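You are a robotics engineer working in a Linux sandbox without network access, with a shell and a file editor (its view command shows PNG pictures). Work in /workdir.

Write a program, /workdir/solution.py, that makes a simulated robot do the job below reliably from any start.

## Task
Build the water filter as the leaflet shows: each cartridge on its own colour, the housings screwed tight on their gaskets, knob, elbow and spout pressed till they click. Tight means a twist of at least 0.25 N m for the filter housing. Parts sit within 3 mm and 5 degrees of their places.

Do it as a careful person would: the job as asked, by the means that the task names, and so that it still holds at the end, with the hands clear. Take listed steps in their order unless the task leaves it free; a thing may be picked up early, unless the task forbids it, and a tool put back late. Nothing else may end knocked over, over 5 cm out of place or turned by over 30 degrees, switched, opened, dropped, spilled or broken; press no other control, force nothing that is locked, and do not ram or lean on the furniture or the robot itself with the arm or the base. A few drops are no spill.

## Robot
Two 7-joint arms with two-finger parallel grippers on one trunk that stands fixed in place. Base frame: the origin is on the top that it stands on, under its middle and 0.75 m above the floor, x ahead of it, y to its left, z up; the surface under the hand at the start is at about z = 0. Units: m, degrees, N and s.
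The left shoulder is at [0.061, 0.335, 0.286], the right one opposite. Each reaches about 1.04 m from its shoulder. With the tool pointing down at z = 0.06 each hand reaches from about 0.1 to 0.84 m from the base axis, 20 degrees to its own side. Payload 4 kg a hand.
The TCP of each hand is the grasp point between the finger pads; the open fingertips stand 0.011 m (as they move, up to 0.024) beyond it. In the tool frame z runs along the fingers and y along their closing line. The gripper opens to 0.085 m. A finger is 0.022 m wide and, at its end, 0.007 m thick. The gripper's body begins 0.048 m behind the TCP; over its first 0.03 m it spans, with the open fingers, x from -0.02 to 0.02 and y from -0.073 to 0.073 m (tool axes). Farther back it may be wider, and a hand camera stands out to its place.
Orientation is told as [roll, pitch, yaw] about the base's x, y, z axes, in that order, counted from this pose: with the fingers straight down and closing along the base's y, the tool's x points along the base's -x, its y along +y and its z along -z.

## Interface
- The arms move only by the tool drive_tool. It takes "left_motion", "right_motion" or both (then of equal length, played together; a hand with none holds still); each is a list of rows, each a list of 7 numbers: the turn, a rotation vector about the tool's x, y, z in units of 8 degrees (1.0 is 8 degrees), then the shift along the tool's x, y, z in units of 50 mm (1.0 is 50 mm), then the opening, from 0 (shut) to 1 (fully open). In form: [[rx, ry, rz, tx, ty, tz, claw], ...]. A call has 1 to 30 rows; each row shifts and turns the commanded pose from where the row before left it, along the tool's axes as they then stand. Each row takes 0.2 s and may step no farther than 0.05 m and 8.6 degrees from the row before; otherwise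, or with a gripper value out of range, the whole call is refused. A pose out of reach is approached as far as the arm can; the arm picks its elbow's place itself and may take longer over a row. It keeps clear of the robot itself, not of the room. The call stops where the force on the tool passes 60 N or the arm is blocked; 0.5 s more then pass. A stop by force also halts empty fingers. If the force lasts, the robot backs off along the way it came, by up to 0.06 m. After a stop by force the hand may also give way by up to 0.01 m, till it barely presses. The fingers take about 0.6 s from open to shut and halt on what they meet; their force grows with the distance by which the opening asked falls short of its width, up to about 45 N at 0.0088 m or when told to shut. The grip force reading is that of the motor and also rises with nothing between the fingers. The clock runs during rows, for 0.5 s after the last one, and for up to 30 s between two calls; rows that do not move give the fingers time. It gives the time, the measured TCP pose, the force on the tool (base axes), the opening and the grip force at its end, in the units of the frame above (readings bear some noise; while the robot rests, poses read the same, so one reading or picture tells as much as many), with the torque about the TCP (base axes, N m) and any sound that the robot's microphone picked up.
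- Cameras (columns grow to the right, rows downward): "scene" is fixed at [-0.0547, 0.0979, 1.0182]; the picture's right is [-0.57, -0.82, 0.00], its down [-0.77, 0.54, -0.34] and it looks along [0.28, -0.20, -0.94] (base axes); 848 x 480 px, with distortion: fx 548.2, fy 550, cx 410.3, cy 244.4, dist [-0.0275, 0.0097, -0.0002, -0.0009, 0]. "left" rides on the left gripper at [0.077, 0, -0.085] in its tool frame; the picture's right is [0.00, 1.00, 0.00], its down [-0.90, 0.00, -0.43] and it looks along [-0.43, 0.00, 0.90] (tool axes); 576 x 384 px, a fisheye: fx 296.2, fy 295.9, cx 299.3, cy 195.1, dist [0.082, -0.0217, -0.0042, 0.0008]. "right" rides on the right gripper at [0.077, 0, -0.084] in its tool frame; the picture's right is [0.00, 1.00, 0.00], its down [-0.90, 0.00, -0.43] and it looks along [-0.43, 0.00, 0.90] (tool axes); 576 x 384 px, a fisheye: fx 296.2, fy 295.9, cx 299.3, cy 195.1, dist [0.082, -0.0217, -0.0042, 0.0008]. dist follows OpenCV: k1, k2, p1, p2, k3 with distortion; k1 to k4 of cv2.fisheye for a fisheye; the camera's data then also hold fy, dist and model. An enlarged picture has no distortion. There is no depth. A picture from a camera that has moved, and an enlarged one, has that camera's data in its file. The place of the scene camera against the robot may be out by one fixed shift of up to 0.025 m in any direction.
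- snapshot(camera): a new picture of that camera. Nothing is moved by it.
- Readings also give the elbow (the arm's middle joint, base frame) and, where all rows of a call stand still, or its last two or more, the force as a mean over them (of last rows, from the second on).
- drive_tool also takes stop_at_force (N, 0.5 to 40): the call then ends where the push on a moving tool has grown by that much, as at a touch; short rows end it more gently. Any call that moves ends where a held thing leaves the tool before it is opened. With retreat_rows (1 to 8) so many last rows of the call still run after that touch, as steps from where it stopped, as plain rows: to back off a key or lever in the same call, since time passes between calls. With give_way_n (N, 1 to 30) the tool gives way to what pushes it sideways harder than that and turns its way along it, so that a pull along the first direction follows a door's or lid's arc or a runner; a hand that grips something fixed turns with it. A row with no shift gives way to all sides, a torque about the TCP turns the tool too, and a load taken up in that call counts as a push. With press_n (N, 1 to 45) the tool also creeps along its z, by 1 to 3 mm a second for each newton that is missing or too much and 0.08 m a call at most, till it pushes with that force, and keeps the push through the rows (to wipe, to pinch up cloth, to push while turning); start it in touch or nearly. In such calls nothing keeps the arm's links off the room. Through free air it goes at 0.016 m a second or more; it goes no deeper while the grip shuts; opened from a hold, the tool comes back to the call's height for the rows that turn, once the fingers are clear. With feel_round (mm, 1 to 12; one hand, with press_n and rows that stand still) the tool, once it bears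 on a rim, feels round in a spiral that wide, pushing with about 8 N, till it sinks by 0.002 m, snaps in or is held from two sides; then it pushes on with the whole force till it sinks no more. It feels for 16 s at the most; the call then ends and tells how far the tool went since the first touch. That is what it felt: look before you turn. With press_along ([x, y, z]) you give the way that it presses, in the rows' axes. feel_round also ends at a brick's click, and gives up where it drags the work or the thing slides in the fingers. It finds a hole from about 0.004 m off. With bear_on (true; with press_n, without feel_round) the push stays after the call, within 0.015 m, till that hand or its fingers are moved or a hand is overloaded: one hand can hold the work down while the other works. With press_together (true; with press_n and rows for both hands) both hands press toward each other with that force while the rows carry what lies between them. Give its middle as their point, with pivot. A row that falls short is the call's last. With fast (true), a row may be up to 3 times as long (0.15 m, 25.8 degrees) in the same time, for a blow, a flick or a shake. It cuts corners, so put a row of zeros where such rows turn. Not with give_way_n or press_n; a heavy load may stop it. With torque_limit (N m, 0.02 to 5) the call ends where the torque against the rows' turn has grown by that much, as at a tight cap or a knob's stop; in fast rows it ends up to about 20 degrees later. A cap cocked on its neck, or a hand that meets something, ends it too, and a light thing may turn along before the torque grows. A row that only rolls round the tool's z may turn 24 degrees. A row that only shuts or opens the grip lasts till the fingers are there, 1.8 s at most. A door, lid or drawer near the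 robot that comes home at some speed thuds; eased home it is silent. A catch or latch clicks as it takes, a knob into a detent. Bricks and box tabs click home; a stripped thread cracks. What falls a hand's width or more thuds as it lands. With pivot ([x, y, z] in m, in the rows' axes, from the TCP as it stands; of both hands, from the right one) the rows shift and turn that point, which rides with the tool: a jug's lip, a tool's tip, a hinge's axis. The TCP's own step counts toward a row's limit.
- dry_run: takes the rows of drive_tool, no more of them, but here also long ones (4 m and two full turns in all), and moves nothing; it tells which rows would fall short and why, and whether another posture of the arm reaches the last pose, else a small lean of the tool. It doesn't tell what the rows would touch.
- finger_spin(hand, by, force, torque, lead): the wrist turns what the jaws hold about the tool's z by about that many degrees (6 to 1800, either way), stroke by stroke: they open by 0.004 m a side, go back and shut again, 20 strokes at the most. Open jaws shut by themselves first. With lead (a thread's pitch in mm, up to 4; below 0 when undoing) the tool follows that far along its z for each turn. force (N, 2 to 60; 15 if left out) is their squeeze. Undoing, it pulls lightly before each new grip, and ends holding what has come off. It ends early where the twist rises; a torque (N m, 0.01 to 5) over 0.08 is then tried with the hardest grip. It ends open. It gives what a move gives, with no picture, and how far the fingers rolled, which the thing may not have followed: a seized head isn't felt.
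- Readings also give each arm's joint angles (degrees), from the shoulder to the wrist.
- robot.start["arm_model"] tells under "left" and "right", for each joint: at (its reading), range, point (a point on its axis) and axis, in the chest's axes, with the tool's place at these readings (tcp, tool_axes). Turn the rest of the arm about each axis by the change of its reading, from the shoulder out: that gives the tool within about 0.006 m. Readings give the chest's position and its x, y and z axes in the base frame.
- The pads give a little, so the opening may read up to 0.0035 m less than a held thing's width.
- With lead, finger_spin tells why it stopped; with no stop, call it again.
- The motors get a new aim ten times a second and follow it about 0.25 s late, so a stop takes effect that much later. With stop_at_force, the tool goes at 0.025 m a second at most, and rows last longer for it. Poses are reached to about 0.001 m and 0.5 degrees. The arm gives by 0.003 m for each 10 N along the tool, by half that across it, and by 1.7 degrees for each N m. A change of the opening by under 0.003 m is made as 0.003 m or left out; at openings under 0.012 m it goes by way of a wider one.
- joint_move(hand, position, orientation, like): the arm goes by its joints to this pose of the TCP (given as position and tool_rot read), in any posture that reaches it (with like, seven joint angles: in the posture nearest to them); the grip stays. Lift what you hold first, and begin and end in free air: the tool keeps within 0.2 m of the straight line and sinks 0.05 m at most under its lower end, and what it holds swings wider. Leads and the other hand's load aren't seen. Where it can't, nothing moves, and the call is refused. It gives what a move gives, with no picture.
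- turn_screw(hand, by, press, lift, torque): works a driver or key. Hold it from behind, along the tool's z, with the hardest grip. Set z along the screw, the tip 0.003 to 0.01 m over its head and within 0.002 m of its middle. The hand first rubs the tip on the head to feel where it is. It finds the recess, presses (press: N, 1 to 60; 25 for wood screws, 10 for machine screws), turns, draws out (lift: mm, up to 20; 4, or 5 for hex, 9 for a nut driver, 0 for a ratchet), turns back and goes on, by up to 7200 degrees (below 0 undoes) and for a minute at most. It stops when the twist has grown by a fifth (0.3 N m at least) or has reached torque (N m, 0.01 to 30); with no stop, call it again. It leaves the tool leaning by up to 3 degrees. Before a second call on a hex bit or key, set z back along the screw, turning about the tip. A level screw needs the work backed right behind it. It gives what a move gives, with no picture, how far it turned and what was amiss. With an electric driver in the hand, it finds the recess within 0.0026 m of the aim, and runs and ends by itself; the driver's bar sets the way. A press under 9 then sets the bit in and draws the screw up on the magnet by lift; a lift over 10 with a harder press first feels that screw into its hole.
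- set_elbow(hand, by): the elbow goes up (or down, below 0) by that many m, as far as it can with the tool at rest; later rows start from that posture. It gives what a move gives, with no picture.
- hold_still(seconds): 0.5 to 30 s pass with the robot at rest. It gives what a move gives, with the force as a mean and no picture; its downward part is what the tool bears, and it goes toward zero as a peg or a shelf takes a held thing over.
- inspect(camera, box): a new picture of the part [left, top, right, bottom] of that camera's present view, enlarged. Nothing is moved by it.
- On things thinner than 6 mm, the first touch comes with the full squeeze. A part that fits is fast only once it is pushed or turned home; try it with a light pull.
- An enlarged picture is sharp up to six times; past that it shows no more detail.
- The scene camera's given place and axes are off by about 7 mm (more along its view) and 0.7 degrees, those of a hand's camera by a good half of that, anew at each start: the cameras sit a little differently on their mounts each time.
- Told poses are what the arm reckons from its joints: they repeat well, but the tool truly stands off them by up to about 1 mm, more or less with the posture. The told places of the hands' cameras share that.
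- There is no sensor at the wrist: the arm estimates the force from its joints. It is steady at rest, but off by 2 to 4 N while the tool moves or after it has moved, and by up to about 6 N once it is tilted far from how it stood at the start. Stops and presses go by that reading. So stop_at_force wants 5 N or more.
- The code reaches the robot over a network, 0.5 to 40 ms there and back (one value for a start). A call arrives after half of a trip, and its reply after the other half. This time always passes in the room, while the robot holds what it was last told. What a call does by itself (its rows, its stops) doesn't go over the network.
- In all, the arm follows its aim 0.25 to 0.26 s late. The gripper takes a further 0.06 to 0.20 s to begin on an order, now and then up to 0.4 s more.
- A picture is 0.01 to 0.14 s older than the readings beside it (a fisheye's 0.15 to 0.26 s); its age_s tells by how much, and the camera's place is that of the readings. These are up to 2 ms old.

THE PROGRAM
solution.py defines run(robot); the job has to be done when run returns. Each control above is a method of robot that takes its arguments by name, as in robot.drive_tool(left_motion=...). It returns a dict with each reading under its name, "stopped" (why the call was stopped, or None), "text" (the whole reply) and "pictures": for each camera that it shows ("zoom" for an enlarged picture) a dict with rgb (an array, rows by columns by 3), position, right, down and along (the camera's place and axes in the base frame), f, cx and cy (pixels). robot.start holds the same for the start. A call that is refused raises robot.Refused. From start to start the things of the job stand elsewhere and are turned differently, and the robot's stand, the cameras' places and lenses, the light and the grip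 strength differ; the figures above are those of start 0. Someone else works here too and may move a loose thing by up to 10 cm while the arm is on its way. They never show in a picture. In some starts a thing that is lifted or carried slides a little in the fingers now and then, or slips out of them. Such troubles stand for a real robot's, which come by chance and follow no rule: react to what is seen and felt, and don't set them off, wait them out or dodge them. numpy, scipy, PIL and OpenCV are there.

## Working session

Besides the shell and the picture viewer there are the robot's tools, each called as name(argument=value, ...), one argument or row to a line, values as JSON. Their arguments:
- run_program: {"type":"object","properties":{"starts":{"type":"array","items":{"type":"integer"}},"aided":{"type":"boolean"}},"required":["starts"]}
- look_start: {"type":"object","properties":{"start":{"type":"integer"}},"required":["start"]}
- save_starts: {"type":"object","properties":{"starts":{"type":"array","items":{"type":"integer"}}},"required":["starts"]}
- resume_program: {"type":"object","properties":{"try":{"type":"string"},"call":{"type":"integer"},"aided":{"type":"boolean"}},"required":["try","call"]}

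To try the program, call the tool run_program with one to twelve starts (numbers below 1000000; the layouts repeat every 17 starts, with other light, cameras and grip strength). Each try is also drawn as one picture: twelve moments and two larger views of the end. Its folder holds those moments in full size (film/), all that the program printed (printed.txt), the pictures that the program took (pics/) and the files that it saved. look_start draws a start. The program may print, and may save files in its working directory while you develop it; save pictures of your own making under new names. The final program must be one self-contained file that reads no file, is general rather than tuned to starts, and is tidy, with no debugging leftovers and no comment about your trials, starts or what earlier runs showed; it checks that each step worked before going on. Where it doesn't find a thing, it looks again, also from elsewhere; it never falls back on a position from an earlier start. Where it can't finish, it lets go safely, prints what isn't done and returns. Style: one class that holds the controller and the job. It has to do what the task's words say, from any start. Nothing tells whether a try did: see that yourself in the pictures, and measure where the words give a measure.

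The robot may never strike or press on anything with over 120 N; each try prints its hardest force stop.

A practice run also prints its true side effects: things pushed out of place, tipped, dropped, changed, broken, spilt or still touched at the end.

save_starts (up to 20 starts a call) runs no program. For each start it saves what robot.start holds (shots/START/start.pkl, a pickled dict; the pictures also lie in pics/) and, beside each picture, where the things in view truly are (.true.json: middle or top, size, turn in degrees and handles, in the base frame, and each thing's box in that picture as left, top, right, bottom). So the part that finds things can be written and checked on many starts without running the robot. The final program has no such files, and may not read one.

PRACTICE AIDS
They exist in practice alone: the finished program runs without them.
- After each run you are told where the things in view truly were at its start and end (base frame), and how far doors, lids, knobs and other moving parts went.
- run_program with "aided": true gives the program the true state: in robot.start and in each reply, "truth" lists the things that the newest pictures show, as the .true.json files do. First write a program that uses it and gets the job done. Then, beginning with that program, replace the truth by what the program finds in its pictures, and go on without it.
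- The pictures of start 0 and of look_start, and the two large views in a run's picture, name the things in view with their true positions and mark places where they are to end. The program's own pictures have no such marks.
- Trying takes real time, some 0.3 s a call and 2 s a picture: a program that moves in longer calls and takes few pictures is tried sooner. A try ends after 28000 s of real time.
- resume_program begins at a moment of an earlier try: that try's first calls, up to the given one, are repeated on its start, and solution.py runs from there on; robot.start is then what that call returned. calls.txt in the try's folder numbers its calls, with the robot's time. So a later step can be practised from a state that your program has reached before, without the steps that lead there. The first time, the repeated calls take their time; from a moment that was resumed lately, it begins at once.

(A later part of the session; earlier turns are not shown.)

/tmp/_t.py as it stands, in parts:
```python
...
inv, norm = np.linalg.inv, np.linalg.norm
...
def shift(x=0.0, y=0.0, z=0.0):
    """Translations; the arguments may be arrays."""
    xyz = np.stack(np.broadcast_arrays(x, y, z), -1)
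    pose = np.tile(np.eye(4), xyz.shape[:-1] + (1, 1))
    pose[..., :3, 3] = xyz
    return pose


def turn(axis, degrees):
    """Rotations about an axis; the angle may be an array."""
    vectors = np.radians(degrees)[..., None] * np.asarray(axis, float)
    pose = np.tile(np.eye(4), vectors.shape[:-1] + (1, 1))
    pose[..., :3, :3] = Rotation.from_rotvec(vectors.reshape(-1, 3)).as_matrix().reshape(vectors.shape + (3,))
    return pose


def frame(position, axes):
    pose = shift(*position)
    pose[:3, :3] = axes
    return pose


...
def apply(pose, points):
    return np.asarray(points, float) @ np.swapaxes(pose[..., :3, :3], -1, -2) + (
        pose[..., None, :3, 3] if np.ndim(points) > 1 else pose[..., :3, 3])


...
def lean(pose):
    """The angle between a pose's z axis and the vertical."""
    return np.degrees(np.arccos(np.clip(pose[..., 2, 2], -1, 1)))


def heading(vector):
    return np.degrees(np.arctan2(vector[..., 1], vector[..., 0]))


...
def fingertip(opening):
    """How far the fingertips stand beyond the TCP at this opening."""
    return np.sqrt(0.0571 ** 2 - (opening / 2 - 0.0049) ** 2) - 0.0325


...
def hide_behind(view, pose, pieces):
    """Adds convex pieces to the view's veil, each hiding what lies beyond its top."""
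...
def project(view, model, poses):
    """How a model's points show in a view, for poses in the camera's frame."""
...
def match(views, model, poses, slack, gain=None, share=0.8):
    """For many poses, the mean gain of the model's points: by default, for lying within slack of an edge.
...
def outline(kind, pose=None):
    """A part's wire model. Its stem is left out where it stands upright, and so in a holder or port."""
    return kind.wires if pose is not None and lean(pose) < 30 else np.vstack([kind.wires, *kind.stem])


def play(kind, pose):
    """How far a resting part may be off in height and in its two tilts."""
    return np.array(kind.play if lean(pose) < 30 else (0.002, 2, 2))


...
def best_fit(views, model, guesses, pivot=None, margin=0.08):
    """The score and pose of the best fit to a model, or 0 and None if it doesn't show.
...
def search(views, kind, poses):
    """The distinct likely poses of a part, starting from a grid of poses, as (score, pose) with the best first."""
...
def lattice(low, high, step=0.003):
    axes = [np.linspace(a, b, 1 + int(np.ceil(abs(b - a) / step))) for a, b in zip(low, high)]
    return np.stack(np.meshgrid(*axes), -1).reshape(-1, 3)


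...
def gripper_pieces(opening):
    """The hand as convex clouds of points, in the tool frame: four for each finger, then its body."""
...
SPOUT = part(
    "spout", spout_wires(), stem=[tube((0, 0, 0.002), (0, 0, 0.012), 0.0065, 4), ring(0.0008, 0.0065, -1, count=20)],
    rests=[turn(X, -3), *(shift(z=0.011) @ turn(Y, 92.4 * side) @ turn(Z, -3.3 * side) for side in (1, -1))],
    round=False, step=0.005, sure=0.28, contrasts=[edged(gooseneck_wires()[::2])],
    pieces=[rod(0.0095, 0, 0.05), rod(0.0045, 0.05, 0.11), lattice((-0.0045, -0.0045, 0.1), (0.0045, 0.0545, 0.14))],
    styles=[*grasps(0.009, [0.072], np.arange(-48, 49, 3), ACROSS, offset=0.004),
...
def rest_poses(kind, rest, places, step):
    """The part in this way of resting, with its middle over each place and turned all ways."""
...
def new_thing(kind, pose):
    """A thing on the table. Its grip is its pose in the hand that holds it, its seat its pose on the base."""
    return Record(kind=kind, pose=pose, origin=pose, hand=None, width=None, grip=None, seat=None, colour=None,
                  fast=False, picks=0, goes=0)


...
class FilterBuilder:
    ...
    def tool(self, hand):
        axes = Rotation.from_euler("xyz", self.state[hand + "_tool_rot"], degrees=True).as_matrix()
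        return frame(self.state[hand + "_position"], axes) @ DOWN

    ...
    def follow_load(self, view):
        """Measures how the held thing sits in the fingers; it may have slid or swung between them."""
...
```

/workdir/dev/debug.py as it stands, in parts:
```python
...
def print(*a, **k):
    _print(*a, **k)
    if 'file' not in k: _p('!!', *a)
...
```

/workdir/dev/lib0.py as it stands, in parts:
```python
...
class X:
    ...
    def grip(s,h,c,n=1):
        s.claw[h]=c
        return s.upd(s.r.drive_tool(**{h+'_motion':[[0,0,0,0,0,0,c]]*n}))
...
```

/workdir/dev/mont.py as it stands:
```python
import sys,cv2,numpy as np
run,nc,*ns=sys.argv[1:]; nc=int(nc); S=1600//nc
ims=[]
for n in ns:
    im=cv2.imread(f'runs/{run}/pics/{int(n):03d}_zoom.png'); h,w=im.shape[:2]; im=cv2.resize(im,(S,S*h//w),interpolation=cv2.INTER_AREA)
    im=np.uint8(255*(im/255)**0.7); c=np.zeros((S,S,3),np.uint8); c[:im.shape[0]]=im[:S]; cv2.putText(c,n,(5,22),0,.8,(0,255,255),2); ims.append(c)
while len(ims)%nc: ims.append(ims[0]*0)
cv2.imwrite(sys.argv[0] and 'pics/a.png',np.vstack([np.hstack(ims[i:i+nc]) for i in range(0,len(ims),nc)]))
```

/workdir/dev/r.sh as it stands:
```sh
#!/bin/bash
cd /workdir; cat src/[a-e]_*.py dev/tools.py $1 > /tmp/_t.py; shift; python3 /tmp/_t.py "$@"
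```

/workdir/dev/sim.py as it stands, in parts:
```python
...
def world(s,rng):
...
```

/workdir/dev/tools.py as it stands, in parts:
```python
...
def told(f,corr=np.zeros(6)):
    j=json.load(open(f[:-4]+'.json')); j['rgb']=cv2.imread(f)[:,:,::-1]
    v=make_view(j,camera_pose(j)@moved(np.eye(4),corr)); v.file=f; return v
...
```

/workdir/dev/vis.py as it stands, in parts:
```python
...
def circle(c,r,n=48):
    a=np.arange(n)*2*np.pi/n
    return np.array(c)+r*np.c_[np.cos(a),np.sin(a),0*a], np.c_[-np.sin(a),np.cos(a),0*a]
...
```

View /workdir/pics/b.png

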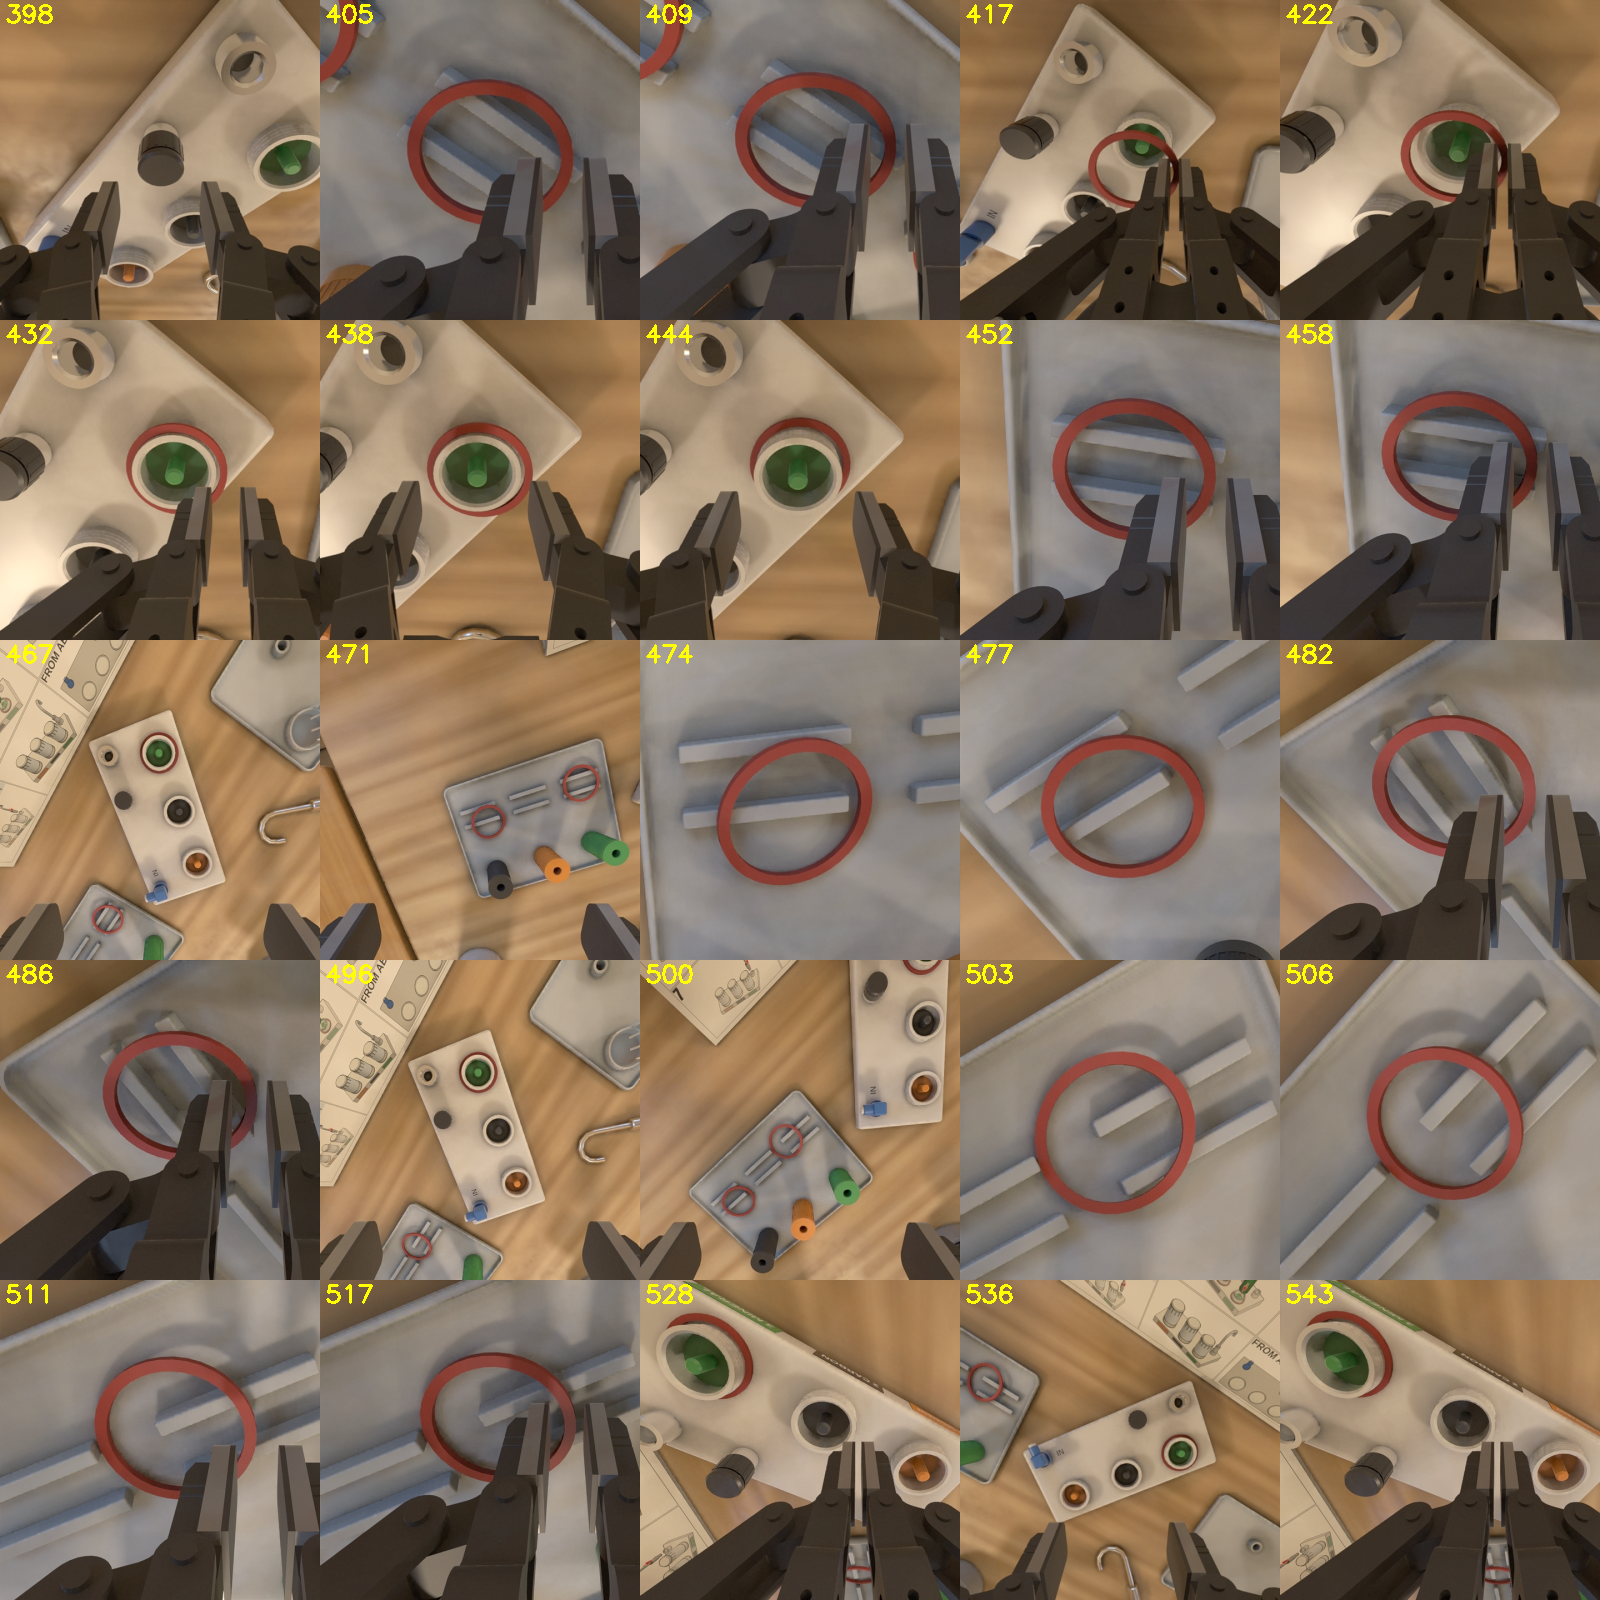

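View /workdir/pics/a.png

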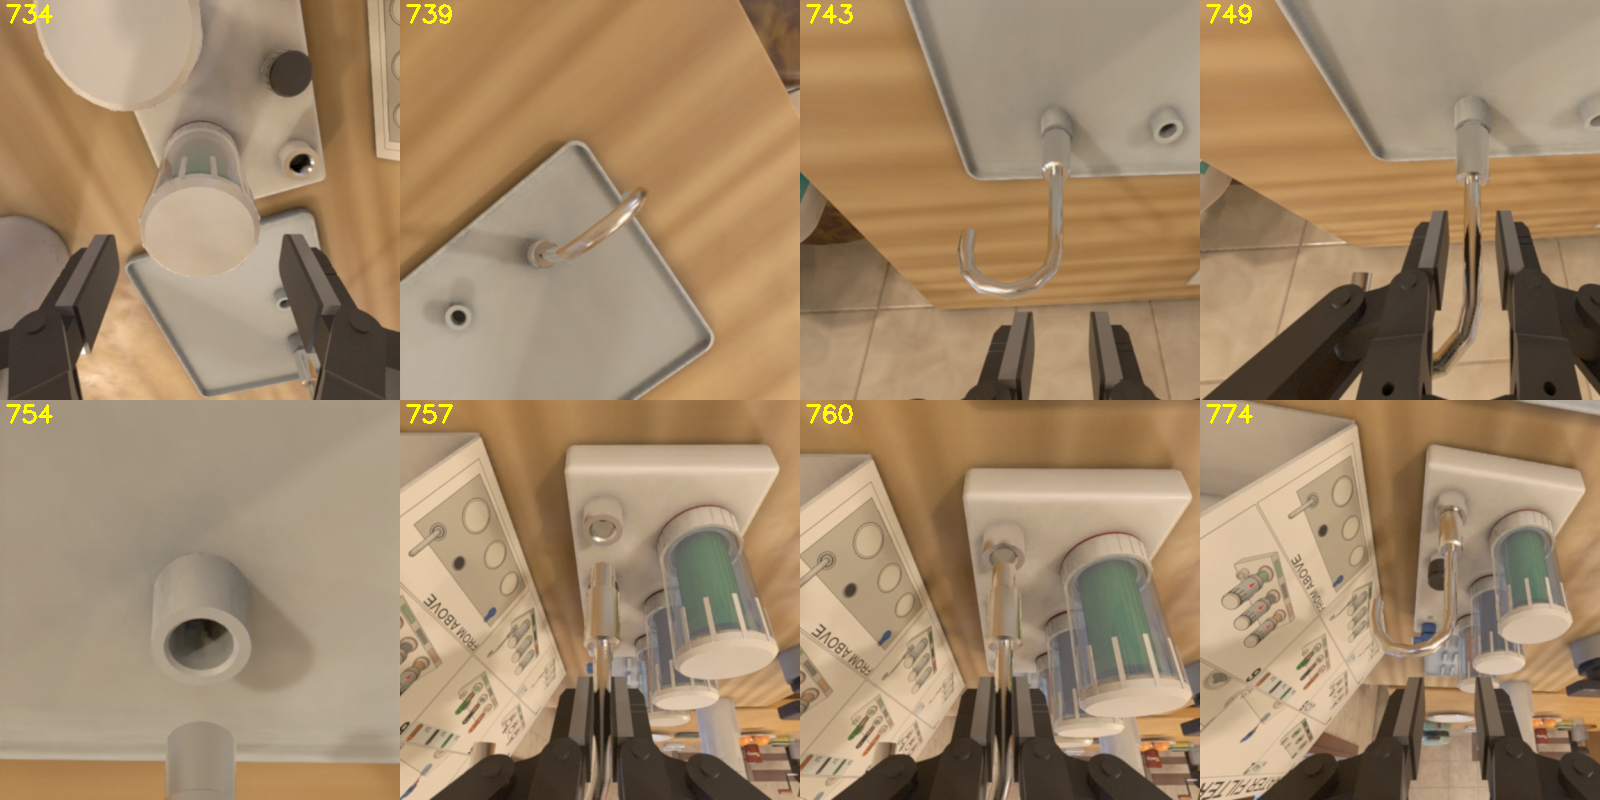

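```bash
cd /workdir; grep -n "def picview" -A10 dev/*.py; sed -n 209,283p src/e_job.py; grep -n "def play" -A6 src/*.py; grep -n "def outline" -A8 src/*.py; python3 dev/mont.py 044_start122 5 584 587 599 606 613 649 657 662 684 689 692 705 764 767 772 779 846 851 855 892 895 902 906 967 974
```

```text
dev/sim.py:58:def picview(run,pic,J,hand='right'):
dev/sim.py-59-    fs=sorted(glob.glob(f'/workdir/runs/{run}/pics/*_zoom.png'),key=lambda f:int(os.path.basename(f).split('_')[0]))
dev/sim.py-60-    v=told(fs[pic-1]); 
dev/sim.py-61-    F=[q for q in pickle.load(open(f'/workdir/runs/{run}/fits.pkl','rb')) if norm(inv(q['tool'])@q['camera']-J.mounts[hand])<1e-4][0]
dev/sim.py-62-    nominal=inv(F['tool'])@told(fs[F['pic']-1]).camera
dev/sim.py-63-    v.tool=v.camera@inv(nominal); v.camera=v.tool@J.mounts[hand]; hide_behind(v,v.tool,gripper_pieces(.085)); return v
    def cheapest(self, costs):
        """The hand and the other indices of the least cost."""
        if np.isinf(np.min(costs)):
            raise RuntimeError("neither hand can get at it")
        hand, *indices = np.unravel_index(np.argmin(costs), np.shape(costs))
        return HANDS[hand], *indices

    def grasp_costs(self, thing, pose):
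        """The strain of a thing's grasps at this pose, by hand, style and spin."""
        kind, relief = thing.kind, self.relief(thing, pose)
        costs = np.zeros((2, *kind.grasps.shape[:2])) + kind.drawbacks[:, None]
        for index, width in product(range(2), set(kind.widths)):
            styles = kind.widths == width
            costs[index, styles] += self.strain(HANDS[index], pose @ kind.grasps[styles], width, relief)
        if kind is GASKET:  # one that hangs on something is taken by its high side
            heights = (pose @ kind.grasps @ shift(z=fingertip(0)))[..., 2, 3]
            costs += 800 * np.maximum(heights.max() - heights - 0.002, 0)
        return costs

    def stops(self, thing, spots):
        """Where a thing may be put down to be taken another way, with the bother of it: a spot, or its holder."""
        kind, heights, fallen = thing.kind, self.relief(thing)[2], lean(thing.pose) > 45
        for rest in kind.rests[kind.propped:]:
            for pose in rest_poses(kind, rest, np.reshape(spots, (-1, 3)), np.inf):
                if heights[cells(body(kind, pose))].max() < 0:
                    yield pose, 1 if lean(rest) == 0 else 2.5 if fallen else 9
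        if kind.stem and fallen and len(spots):
            for holder, spin in product(self.loose(HOLDERS[kind.name]), ROUND[::3]):
                yield holder.pose @ turn(Z, spin), 4

    def plan(self, thing, goal, spots=()):
        """The cheapest grasp that takes a thing to the goal, if given, and by way of a stop, if spots are given.

        Failing that, a stop in the open will do, and the more upright the better.
        """
        kind, take = thing.kind, self.grasp_costs(thing, thing.pose)
        put = np.inf if goal is None else self.grasp_costs(thing, goal).min(-1, keepdims=True)
        costs, stop = take + put, None
        for pose, bother in self.stops(thing, spots):
            if costs.min() > take.min() + bother:
                there = self.grasp_costs(thing, pose).min(-1, keepdims=True)
                onward = 0 if goal is None else min((there + put).min(), DETOUR + lean(pose) / 9)
                if (take + there).min() + onward + bother < costs.min():
                    costs, stop = take + there + onward + bother, pose
        hand, style, spin = np.unravel_index(costs.argmin(), costs.shape)
        return Record(cost=costs.min(), thing=thing, stop=stop, hand=HANDS[hand], width=kind.widths[style],
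                      grasp=kind.grasps[style, spin])

    def blockers(self, plan, goal, spots=()):
        """The neighbours that make a plan dear, singly or else together; the nearest first."""
        def gap(other):
            return norm(middle(other.kind, other.pose) - middle(plan.thing.kind, plan.thing.pose))

        def in_the_way(*others):
            things, self.things = self.things, [thing for thing in self.things if id(thing) not in map(id, others)]
            cost, self.things = self.plan(plan.thing, goal, spots).cost, things
            return cost < plan.cost - 5

        near = [other for other in sorted(self.loose(*PARTS), key=gap)[1:] if gap(other) < 0.13]
        return list(filter(in_the_way, near)) or (near if plan.cost > DETOUR and in_the_way(*near) else [])

    def choose(self, things, goal):
        """A plan for one of the things: straight to the goal, with a regrasp, or first moving a neighbour away."""
        plan = min((self.plan(thing, goal) for thing in things), key=lambda plan: plan.cost)
        if plan.cost > 8 and (plan.cost > 15 or lean(plan.thing.pose) > 45 or self.blockers(plan, goal)):
            spots = self.bare_spots()
            plan = min((self.plan(thing, goal, spots) for thing in things), key=lambda plan: plan.cost)
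            far = [spot for spot in spots if norm(spot - middle(plan.thing.kind, plan.thing.pose)) > 0.15]
            for other in self.blockers(plan, goal, spots) if plan.cost > 8 else ():
                clearing = self.plan(other, None, far)
                if clearing.cost < plan.cost + 2:
                    return clearing
        return plan

    # ------------------------------------------------------------ looking
src/b_wire.py:211:def play(kind, pose):
src/b_wire.py-212-    """How far a resting part may be off in height and in its two tilts."""
src/b_wire.py-213-    return np.array(kind.play if lean(pose) < 30 else (0.002, 2, 2))
src/b_wire.py-214-
src/b_wire.py-215-
src/b_wire.py-216-def likeness(views, kind, pose, strictness=1):
src/b_wire.py-217-    """How well the pictures show the part at this pose: its edges, and as strictly as asked its colours."""
src/b_wire.py:206:def outline(kind, pose=None):
src/b_wire.py-207-    """A part's wire model. Its stem is left out where it stands upright, and so in a holder or port."""
src/b_wire.py-208-    return kind.wires if pose is not None and lean(pose) < 30 else np.vstack([kind.wires, *kind.stem])
src/b_wire.py-209-
src/b_wire.py-210-
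src/b_wire.py-211-def play(kind, pose):
src/b_wire.py-212-    """How far a resting part may be off in height and in its two tilts."""
src/b_wire.py-213-    return np.array(kind.play if lean(pose) < 30 else (0.002, 2, 2))
src/b_wire.py-214-
```

View /workdir/pics/a.png

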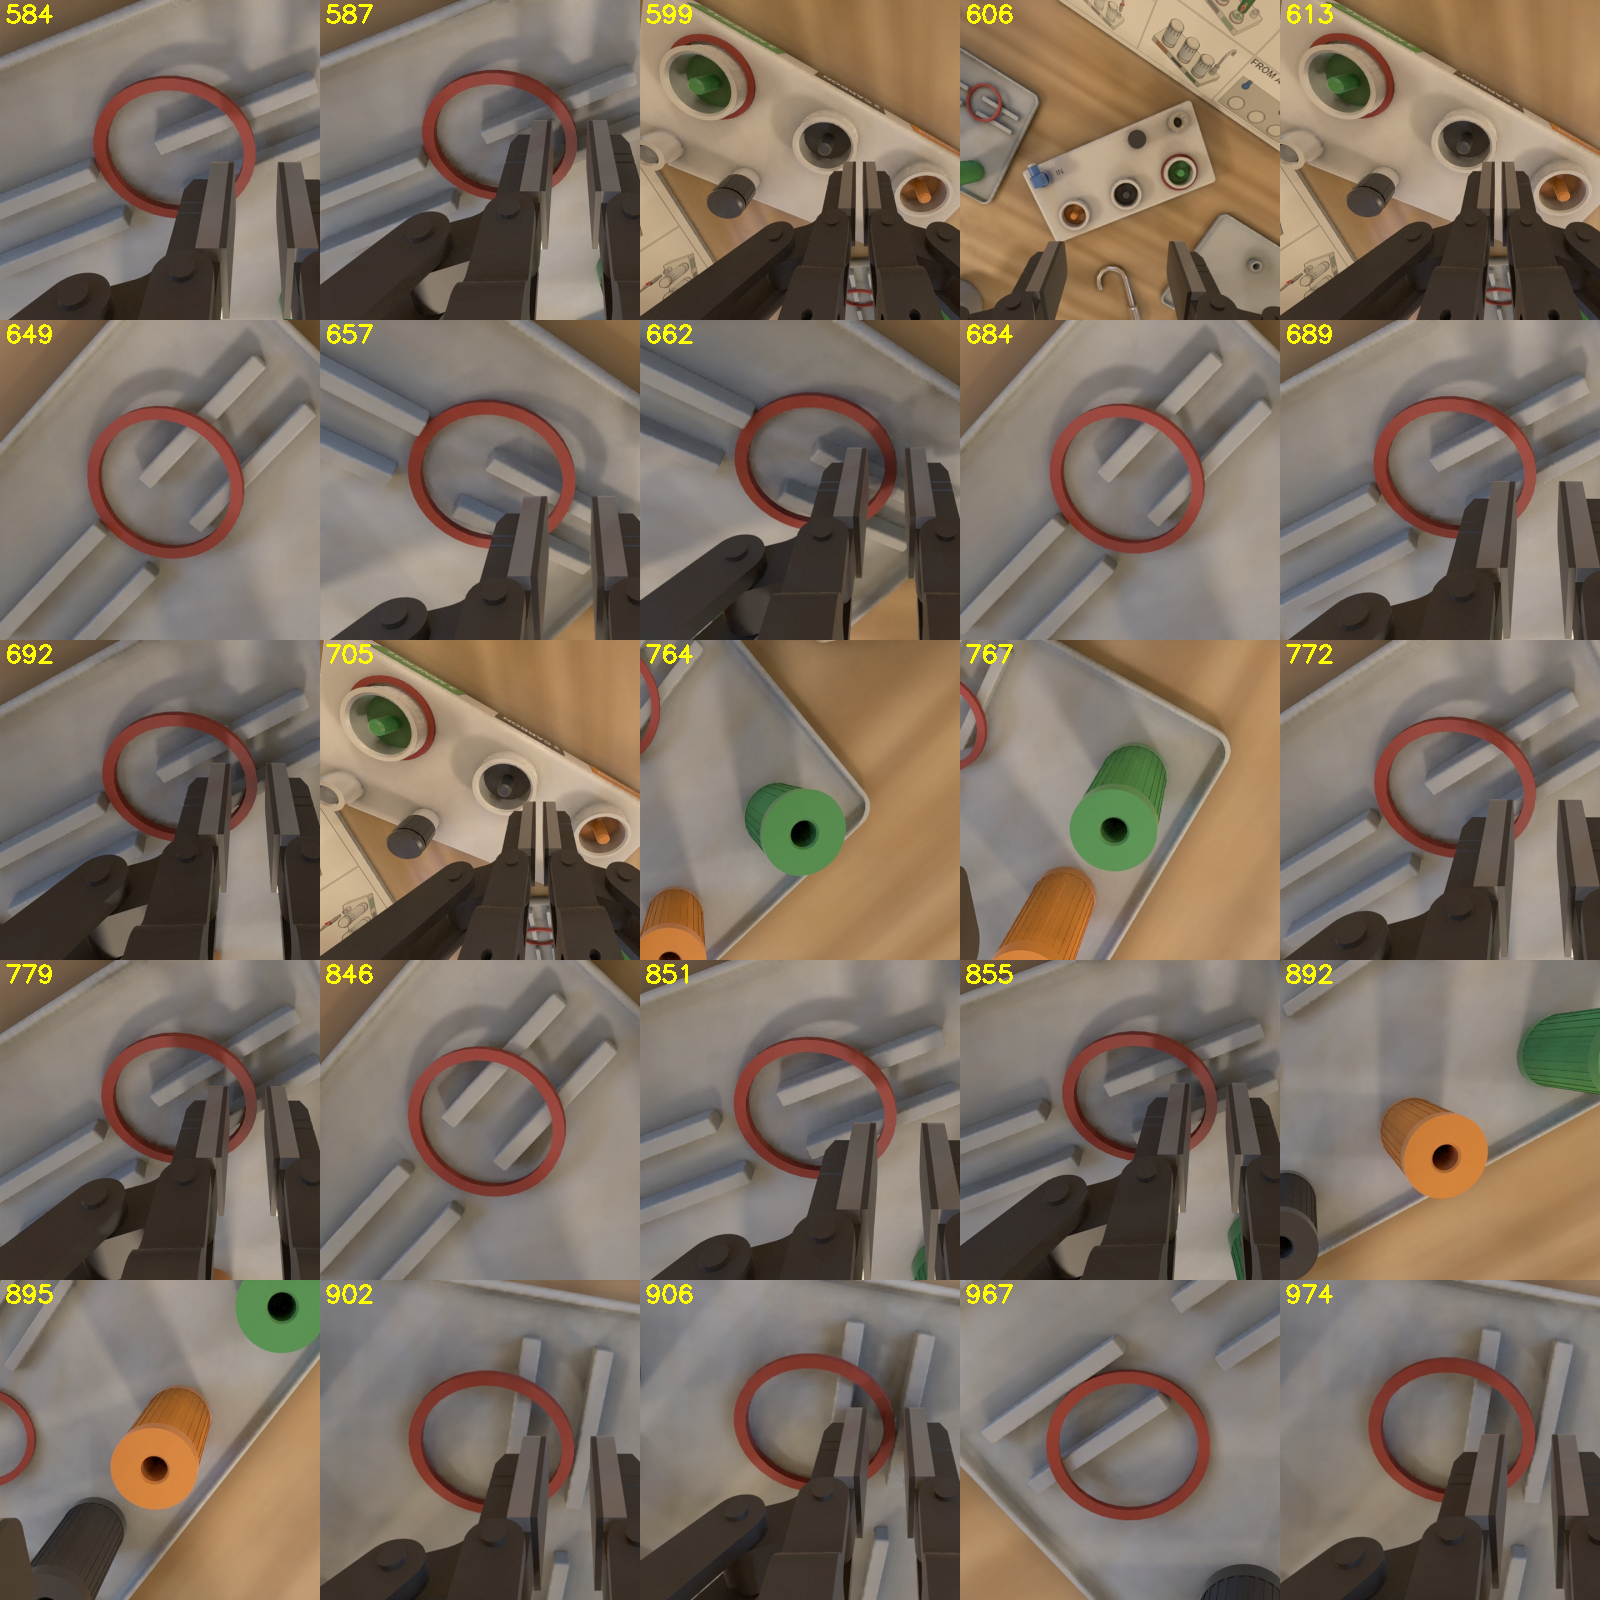

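```bash
cd /workdir; grep -n "def told" -A8 dev/tools.py; cat > /tmp/a4.py <<'E'
import json
def V(run,n,w):
    v=told(f'/workdir/runs/{run}/pics/{n:03d}_zoom.png'); 
    M=frame((0.077,0,-0.0845),np.array([[0,1,0],[-0.9032,0,-0.4292],[-0.4292,0,0.9032]]).T)
    v.tool=v.camera@inv(M); hide_behind(v,v.tool,gripper_pieces(w)); return v
for n in (409,458,486,517,587,662,692,779,855,906):
    v=V('044_start122',n,0.013); tip=apply(v.tool,fingertip(0.013)*Z)
    print(n,'tool lean %.1f'%(180-lean(v.tool)),'y-axis z %.2f x-axis z %.2f'%(v.tool[2,1],v.tool[2,0]),'tip',(tip*1e3).round(1))
run='044_start127'
P=shift(0.307,-0.581,0.004)
v=V(run,739,.085)
c=[(s,p) for s,p in search([v],SPOUT,rest_poses(SPOUT,SPOUT.rests[0],np.array([0.307,-0.556,0.004])+lattice((-.04,-.04,0),(.04,.04,0),.005),.005))][:2]
for s,p in c: print('739',s,p[:3,3],heading(p[:,0]),lean(p))
p=c[0][1]
for n,w in((739,.085),(743,.025),(749,.025)):
    v=V(run,n,w); s,q=best_fit([v],outline(SPOUT,p),[(p,(0.01,0.01,*play(SPOUT,p),10))]); print(n,s,q[:3,3],heading(q[:,0]),lean(q),'tool heading',heading(v.tool[:,1]),180-lean(v.tool))
g=inv(V(run,749,.025).tool)@p
for n in (754,757,760):
    v=V(run,n,.009); q=v.tool@g; print(n,'as picked: heading',heading(q[:,0]),lean(q),q[:3,3],'tool heading',heading(v.tool[:,1]),180-lean(v.tool))
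    print([round(best_fit([v],outline(SPOUT),[(q@turn(Z,a),(0.002,0.002,0.002,2,2,0.1))])[0],2) for a in range(-15,16,3)])
E
dev/r.sh /tmp/a4.py; grep -h "spout" runs/043_start1*/log.txt | grep -i "load\|pick" | head -40 | cut -c1-200
```

```text
26:def told(f,corr=np.zeros(6)):
27-    j=json.load(open(f[:-4]+'.json')); j['rgb']=cv2.imread(f)[:,:,::-1]
28-    v=make_view(j,camera_pose(j)@moved(np.eye(4),corr)); v.file=f; return v
29-def fitdims(views,build,g,pose,psig,free,spans,gsig=0.002):
30-    """build(g)->model ; pose may be list per view"""
31-    K=list(free); x=np.zeros(6+len(K)); sig=np.r_[np.maximum(psig,1e-7),[gsig]*len(K)]
32-    def M(x): return build({**g,**{k:g[k]+d for k,d in zip(K,x[6:])}}),moved(pose,x[:6])
33-    for span in spans:
34-        J,O,W,S=[],[],[],[]
409 tool lean 0.5 y-axis z 0.01 x-axis z -0.01 tip [362.  134.4  10.8]
458 tool lean 0.1 y-axis z -0.00 x-axis z -0.00 tip [350.6 212.9  11.5]
486 tool lean 0.1 y-axis z 0.00 x-axis z 0.00 tip [325.1  83.8  11.4]
517 tool lean 9.9 y-axis z 0.17 x-axis z -0.01 tip [346.6  72.7  13.8]
587 tool lean 9.7 y-axis z 0.17 x-axis z -0.01 tip [346.9  72.2  13.7]
662 tool lean 10.1 y-axis z 0.09 x-axis z -0.15 tip [368.9  76.1  12.1]
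692 tool lean 9.6 y-axis z 0.16 x-axis z 0.03 tip [341.7  73.8  13.7]
779 tool lean 9.7 y-axis z 0.16 x-axis z 0.04 tip [340.   70.3  13.5]
855 tool lean 9.5 y-axis z 0.16 x-axis z 0.04 tip [340.5  64.6  13.8]
906 tool lean 8.8 y-axis z 0.08 x-axis z 0.13 tip [352.8 223.6  11.2]
739 0.4952252252252252 [ 0.3067 -0.5508  0.004 ] -179.11237323059086 3.0085484093034434
739 0.14785714285714285 [ 0.3086 -0.6166  0.0042] 2.2709054331642347 3.005255479834731
739 0.3959821428571428 [ 0.3061 -0.5512  0.004 ] -179.05863859834656 3.045121097638661 tool heading -127.65080460353236 10.86991055374861
743 0.3658035714285714 [ 0.3064 -0.5557  0.0045] -166.3839995388942 3.220047171722094 tool heading 91.15250670988661 35.99142091965743
749 0.26774193548387093 [ 0.3121 -0.5553  0.0042] 174.55432516346127 2.8562685684213998 tool heading 91.18183621041756 35.94559585909141
754 as picked: heading -179.02621859929016 0.2996771401247706 [ 0.3069 -0.5516  0.0481] tool heading 91.26711711680427 36.02238708121851
[0, 0, 0, 0, 0, 0, 0, 0, 0, 0, 0]
757 as picked: heading -91.34960512763362 0.5296331698860505 [ 0.3432 -0.3001  0.0789] tool heading 178.94462611878194 36.35892227975427
[0, 0, 0, 0, 0, 0, 0, 0, 0, 0, 0]
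760 as picked: heading -90.86235181861369 0.5413901660880099 [ 0.3426 -0.3003  0.0548] tool heading 179.43236911952238 36.3653343240116
[0, 0, 0, 0, 0, 0, 0, 0, 0, 0, 0]
```

```bash
cd /workdir; cat > /tmp/a5b.py <<'E'
M=frame((0.077,0,-0.0845),np.array([[0,1,0],[-0.9032,0,-0.4292],[-0.4292,0,0.9032]]).T)
def V(run,n,w):
    v=told(f'/workdir/runs/{run}/pics/{n:03d}_zoom.png'); 
    v.tool=v.camera@inv(M); hide_behind(v,v.tool,gripper_pieces(w)); return v
run='044_start127'
p=shift(0.3067,-0.5508,0.004)@turn(Z,-179.1)@SPOUT.rests[0]
g=inv(V(run,749,.025).tool)@p
print('774 heading',heading(V(run,774,.025).tool[:,1]))
J=world(0,np.random.default_rng(0)); J.things=[]; J.mounts['right']=M
t=new_thing(SPOUT,p); t.hand='right'; t.width=.009; t.grip=g; J.load=t
ims=[]
for n in (757,760):
    v=V(run,n,.009); g0=t.grip; ok=J.follow_load(v); d=inv(g0)@t.grip; print(n,ok,(d[:3,3]*1e3).round(1),Rotation.from_matrix(d[:3,:3]).as_rotvec(degrees=True).round(1))
    print([round(match([v],outline(SPOUT),v.tool@t.grip@turn(Z,a),0.001,share=.3)[0],2) for a in range(-15,16,3)])
    im=v.rgb[:,:,::-1].astype(np.uint8).copy()
    for G,c in ((g,(0,0,255)),(t.grip,(0,255,255))):
        q=project(v,outline(SPOUT),inv(M)@G)
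        for u in q.at[0][q.seen[0]]: cv2.circle(im,(int(u[0]),int(u[1])),1,c,-1)
    ims.append(cv2.resize(im,(800,800)))
cv2.imwrite('/workdir/pics/a.png',np.hstack(ims))
import re
for f in sorted(glob.glob('/workdir/runs/0[34]*/log.txt')):
    L=open(f).read().splitlines(); on=False
    for l in L:
        if re.search(r'pick.*spout',l): on=True; pk=l
        elif re.search(r'pick ',l): on=False
        if on and 'follow_load' in l: 
            m=re.search(r'\|(.*?)\)',l)
            if m and abs(float(m[1].split()[2]))>2: print(f.split('/')[-2],l[:170])
E
cat dev/sim.py /tmp/a5b.py > /tmp/a5.py; dev/r.sh /tmp/a5.py; grep -h "follow_load\|pick" runs/043_start109/log.txt | tail -4 | cut -c1-200
```

```text
774 heading -171.7852289298962
757 False [-0.  0.  0.] [ 0. -0. -0.]
[np.float64(-0.07), np.float64(-0.07), np.float64(-0.07), np.float64(-0.07), np.float64(-0.06), np.float64(-0.05), np.float64(-0.06), np.float64(-0.06), np.float64(-0.08), np.float64(-0.08), np.float64(-0.06)]
760 False [-0.  0.  0.] [ 0. -0. -0.]
[np.float64(-0.1), np.float64(-0.09), np.float64(-0.08), np.float64(-0.08), np.float64(-0.09), np.float64(-0.09), np.float64(-0.08), np.float64(-0.07), np.float64(-0.1), np.float64(-0.09), np.float64(-0.09)]
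```

View /workdir/pics/a.png

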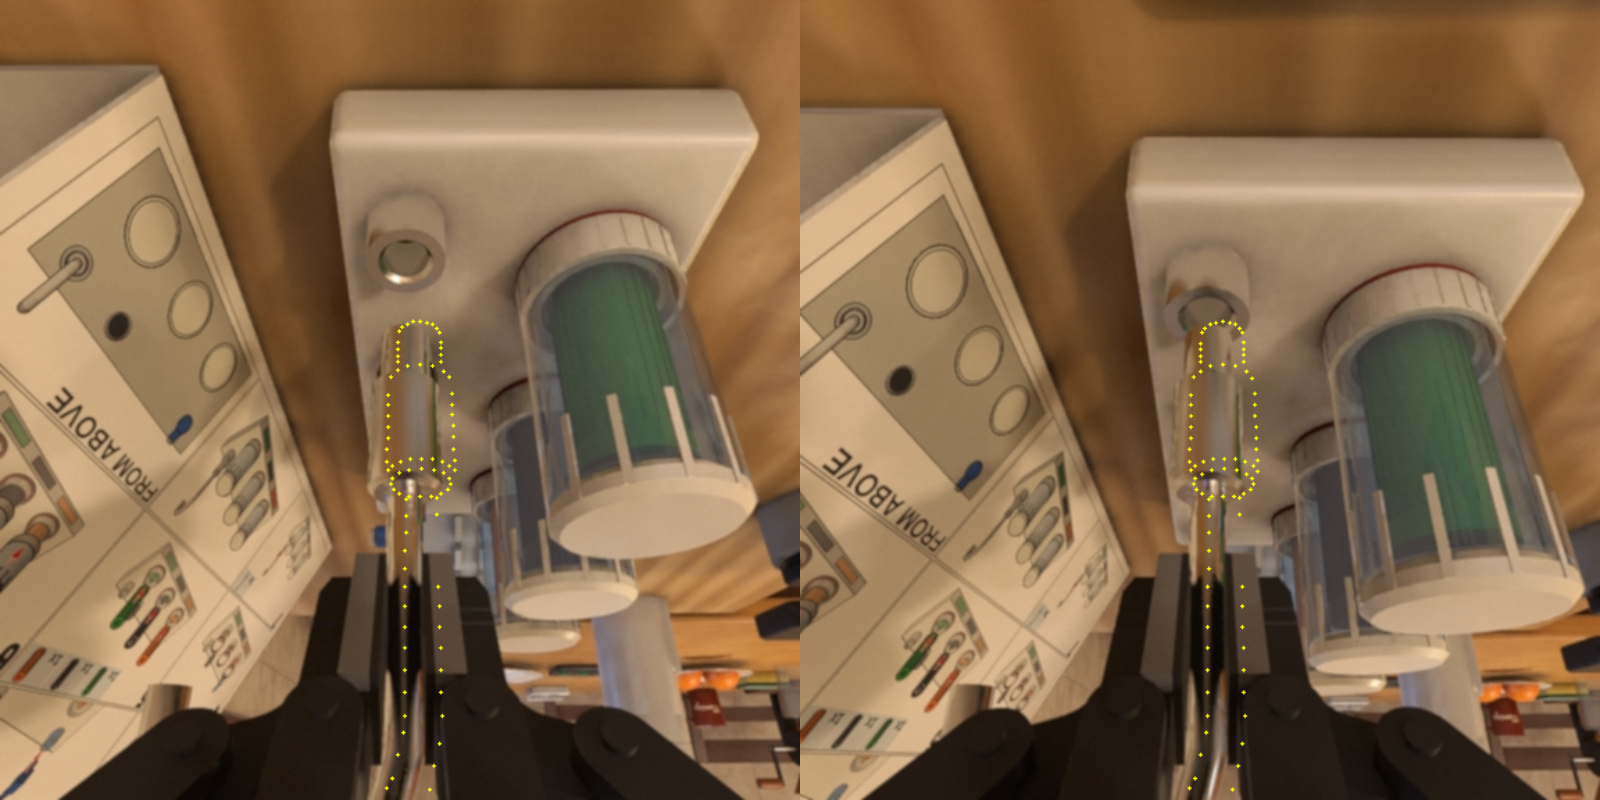

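```bash
cd /workdir; grep -n "spout" runs/043_start109/log.txt | tail -12 | cut -c1-220; grep -n "follow_load" dev/debug.py; grep -n "def spout_wires" -B14 -A8 src/c_parts.py; for r in runs/0[34]*; do [ -f $r/log.txt ] && grep -H "load spout\|held spout" $r/log.txt | cut -c1-200; done | tail -70
```

```text
28:  99.1   found spout [ 0.356  -0.5323  0.0718] lean 3 0.44  pic 12
616:1184.3 INSTALL spout
617:1184.3   plan spout right cost 3.1 tilt 2 w 0.009 [ 0.356  -0.5323  0.0718] lean 3 
621:1191.7    follow spout #118 0.40 True d (-0.6 -0.1 0.1|0.0 0.2 -0.0)
624:1201.4    follow spout #119 0.41 True d (0.1 -1.3 0.1|0.0 0.0 -0.0)
629:1208.1    follow spout #120 0.41 True d (-0.2 -0.1 0.1|0.1 -0.2 0.0)
52:_wrap('follow_load', lambda J, v: _nm(J.load).grip, lambda J, r, c, v: _p('   load', _S.last, r, 'd', _ps(frame(J.load.grip[:3, 3] - c[:3, 3], J.load.grip[:3, :3] @ c[:3, :3].T))))
76-
77-def elbow_wires():
78-    corner = edge((0.0066, 0.0066, 0.0202), (0.0066, 0.0066, 0.0364), X, Y, 6, 0.002)
79-    nose = placed(shift(z=0.0291) @ turn(X, -90), tube((0, 0, 0.010), (0, 0, 0.021), 0.0073, 6),
80-                  ring(0.0214, 0.0073, count=16), ring(0.0253, 0.0052, count=12))
81-    return np.vstack([nose, *(placed(turn(Z, 90 * k), corner) for k in range(4)),
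82-                      rectangle(0.0066, 0.0066, 0.0364, 1, 6, 0.002), rectangle(0.0066, 0.0066, 0.0202, -1, 6, 0.002)])
83-
84-
85-def gooseneck_wires():
86-    bends = apply(shift(y=0.025, z=0.1105) @ turn(X, np.arange(0, -181, -30)), (0, -0.025, 0))
87-    return np.vstack([tube(a, b, 0.004, 3) for a, b in zip(bends, [*bends[1:], (0, 0.05, 0.099)])])
88-
89-
90:def spout_wires():
91-    return np.vstack([ring(0.0195, 0.0092, up=-1, count=16), tube((0, 0, 0.021), (0, 0, 0.047), 0.0091, 7),
92-                      ring(0.0496, 0.0091, up=0, count=20), ring(0.052, 0.008, out=0, count=16),
93-                      tube((0, 0, 0.054), (0, 0, 0.1105), 0.004, 12), gooseneck_wires()])
94-
95-
96-def housing_wires():
97-    return np.vstack([ring(0, 0.029, up=-1), ring(0, 0.0245, -1, 0), ring(0.016, 0.029, up=0, count=12),
98-                      ring(0.016, 0.0264, up=0, count=12), tube((0, 0, 0.018), (0, 0, 0.072), 0.028, 10),
```

```bash
cd /workdir; cat > /tmp/a6.py <<'E'
import glob,re
for f in sorted(glob.glob('/workdir/runs/0*/log.txt')):
    L=open(f).read().splitlines(); cur=None; out=[]
    for l in L:
        m=re.search(r'plan (\w+) .*tilt (\d+)',l)
        if m: cur=m[1] if int(m[2])>33 else None; t=m[2]
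        if cur=='spout' and ' load #' in l: out.append('t'+t+' '+l.split('load')[1].strip())
    if out: print(f.split('/')[-2], ' ; '.join(out)[:330])
E
python3 /tmp/a6.py | tail -32; grep -l "rolled" /tmp/src_*/e_job.py
```

```text
023_start35 t43 #139 0.35 True d (-0.1 0.1 -0.3|-0.0 0.0 -0.0) ; t43 #141 0.36 True d (-0.0 -0.0 -0.1|0.0 -0.0 -0.1) ; t43 #143 0.32 True d (-0.0 -0.2 0.6|0.0 -0.3 -0.0) ; t41 #146 0.40 True d (-0.4 -0.0 0.4|-0.1 -0.4 0.2) ; t41 #148 0.40 True d (-0.1 0.1 0.1|-0.1 -0.1 0.1) ; t41 #150 0.33 True d (-0.2 0.4 0.2|-0.1 -0.2 0.1)
023_start38 t37 #132 0.28 True d (-0.6 -0.0 1.0|0.2 -0.9 -0.3) ; t37 #134 0.31 True d (-0.4 0.1 0.5|-0.0 -0.5 0.0) ; t37 #136 0.25 True d (0.1 -0.8 0.2|0.1 0.1 -0.2) ; t43 #139 0.26 True d (-0.4 -0.5 -0.2|0.4 -0.0 -0.4) ; t43 #141 0.27 True d (0.1 -0.1 -0.6|0.1 0.4 -0.1) ; t43 #143 0.21 True d (2.1 0.0 -1.5|-0.1 4.1 -0.0) ; t55 #149 0.27 Tr
029_start59 t36 #4 0.38 True d (0.5 -0.3 -0.3|0.2 0.4 -0.1) ; t36 #6 0.40 True d (0.1 0.2 -0.2|-0.1 0.1 0.1)
030_start59 t36 #4 0.33 True d (0.6 -0.5 -0.7|0.2 0.6 -0.1) ; t36 #6 0.37 True d (0.1 -0.1 -0.3|0.0 0.3 0.0)
031_start59 t36 #4 0.41 True d (0.4 -0.3 -0.5|0.1 0.4 -0.1) ; t36 #6 0.41 True d (0.1 0.1 -0.1|0.0 0.1 -0.0)
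036_start76 t36 #23 0.36 True d (0.7 -0.4 -0.5|0.0 0.5 0.0) ; t36 #25 0.42 True d (0.1 -0.1 -0.0|0.0 0.1 -0.0)
037_start93 t36 #128 0.34 True d (0.5 -0.8 -0.5|0.2 0.5 -0.1) ; t36 #130 0.40 True d (-0.0 -0.2 0.1|0.0 -0.1 -0.0)
038_start90 t36 #15 0.29 True d (0.4 0.4 -0.3|-0.3 0.2 0.1)
039_start85 t42 #33 0.36 True d (2.2 0.6 -2.7|-2.1 0.7 1.3)
040_start108 t47 #125 0.34 True d (1.2 1.4 -0.2|0.2 0.7 -1.5) ; t44 #148 0.32 True d (1.2 1.5 4.3|0.9 3.2 -2.2) ; t44 #150 0.32 True d (-0.1 -0.1 -0.0|0.3 -0.0 -0.2)
043_start110 t36 #122 0.33 True d (0.7 -0.4 -0.6|0.0 0.6 0.0) ; t36 #124 0.38 True d (0.2 0.3 -0.2|-0.3 0.3 0.2)
/tmp/src_037/e_job.py
/tmp/src_043/e_job.py
/tmp/src_044/e_job.py
/tmp/src_ctx10/e_job.py
/tmp/src_ctx11/e_job.py
/tmp/src_ctx12a/e_job.py
/tmp/src_ctx13a/e_job.py
/tmp/src_ctx14a/e_job.py
```

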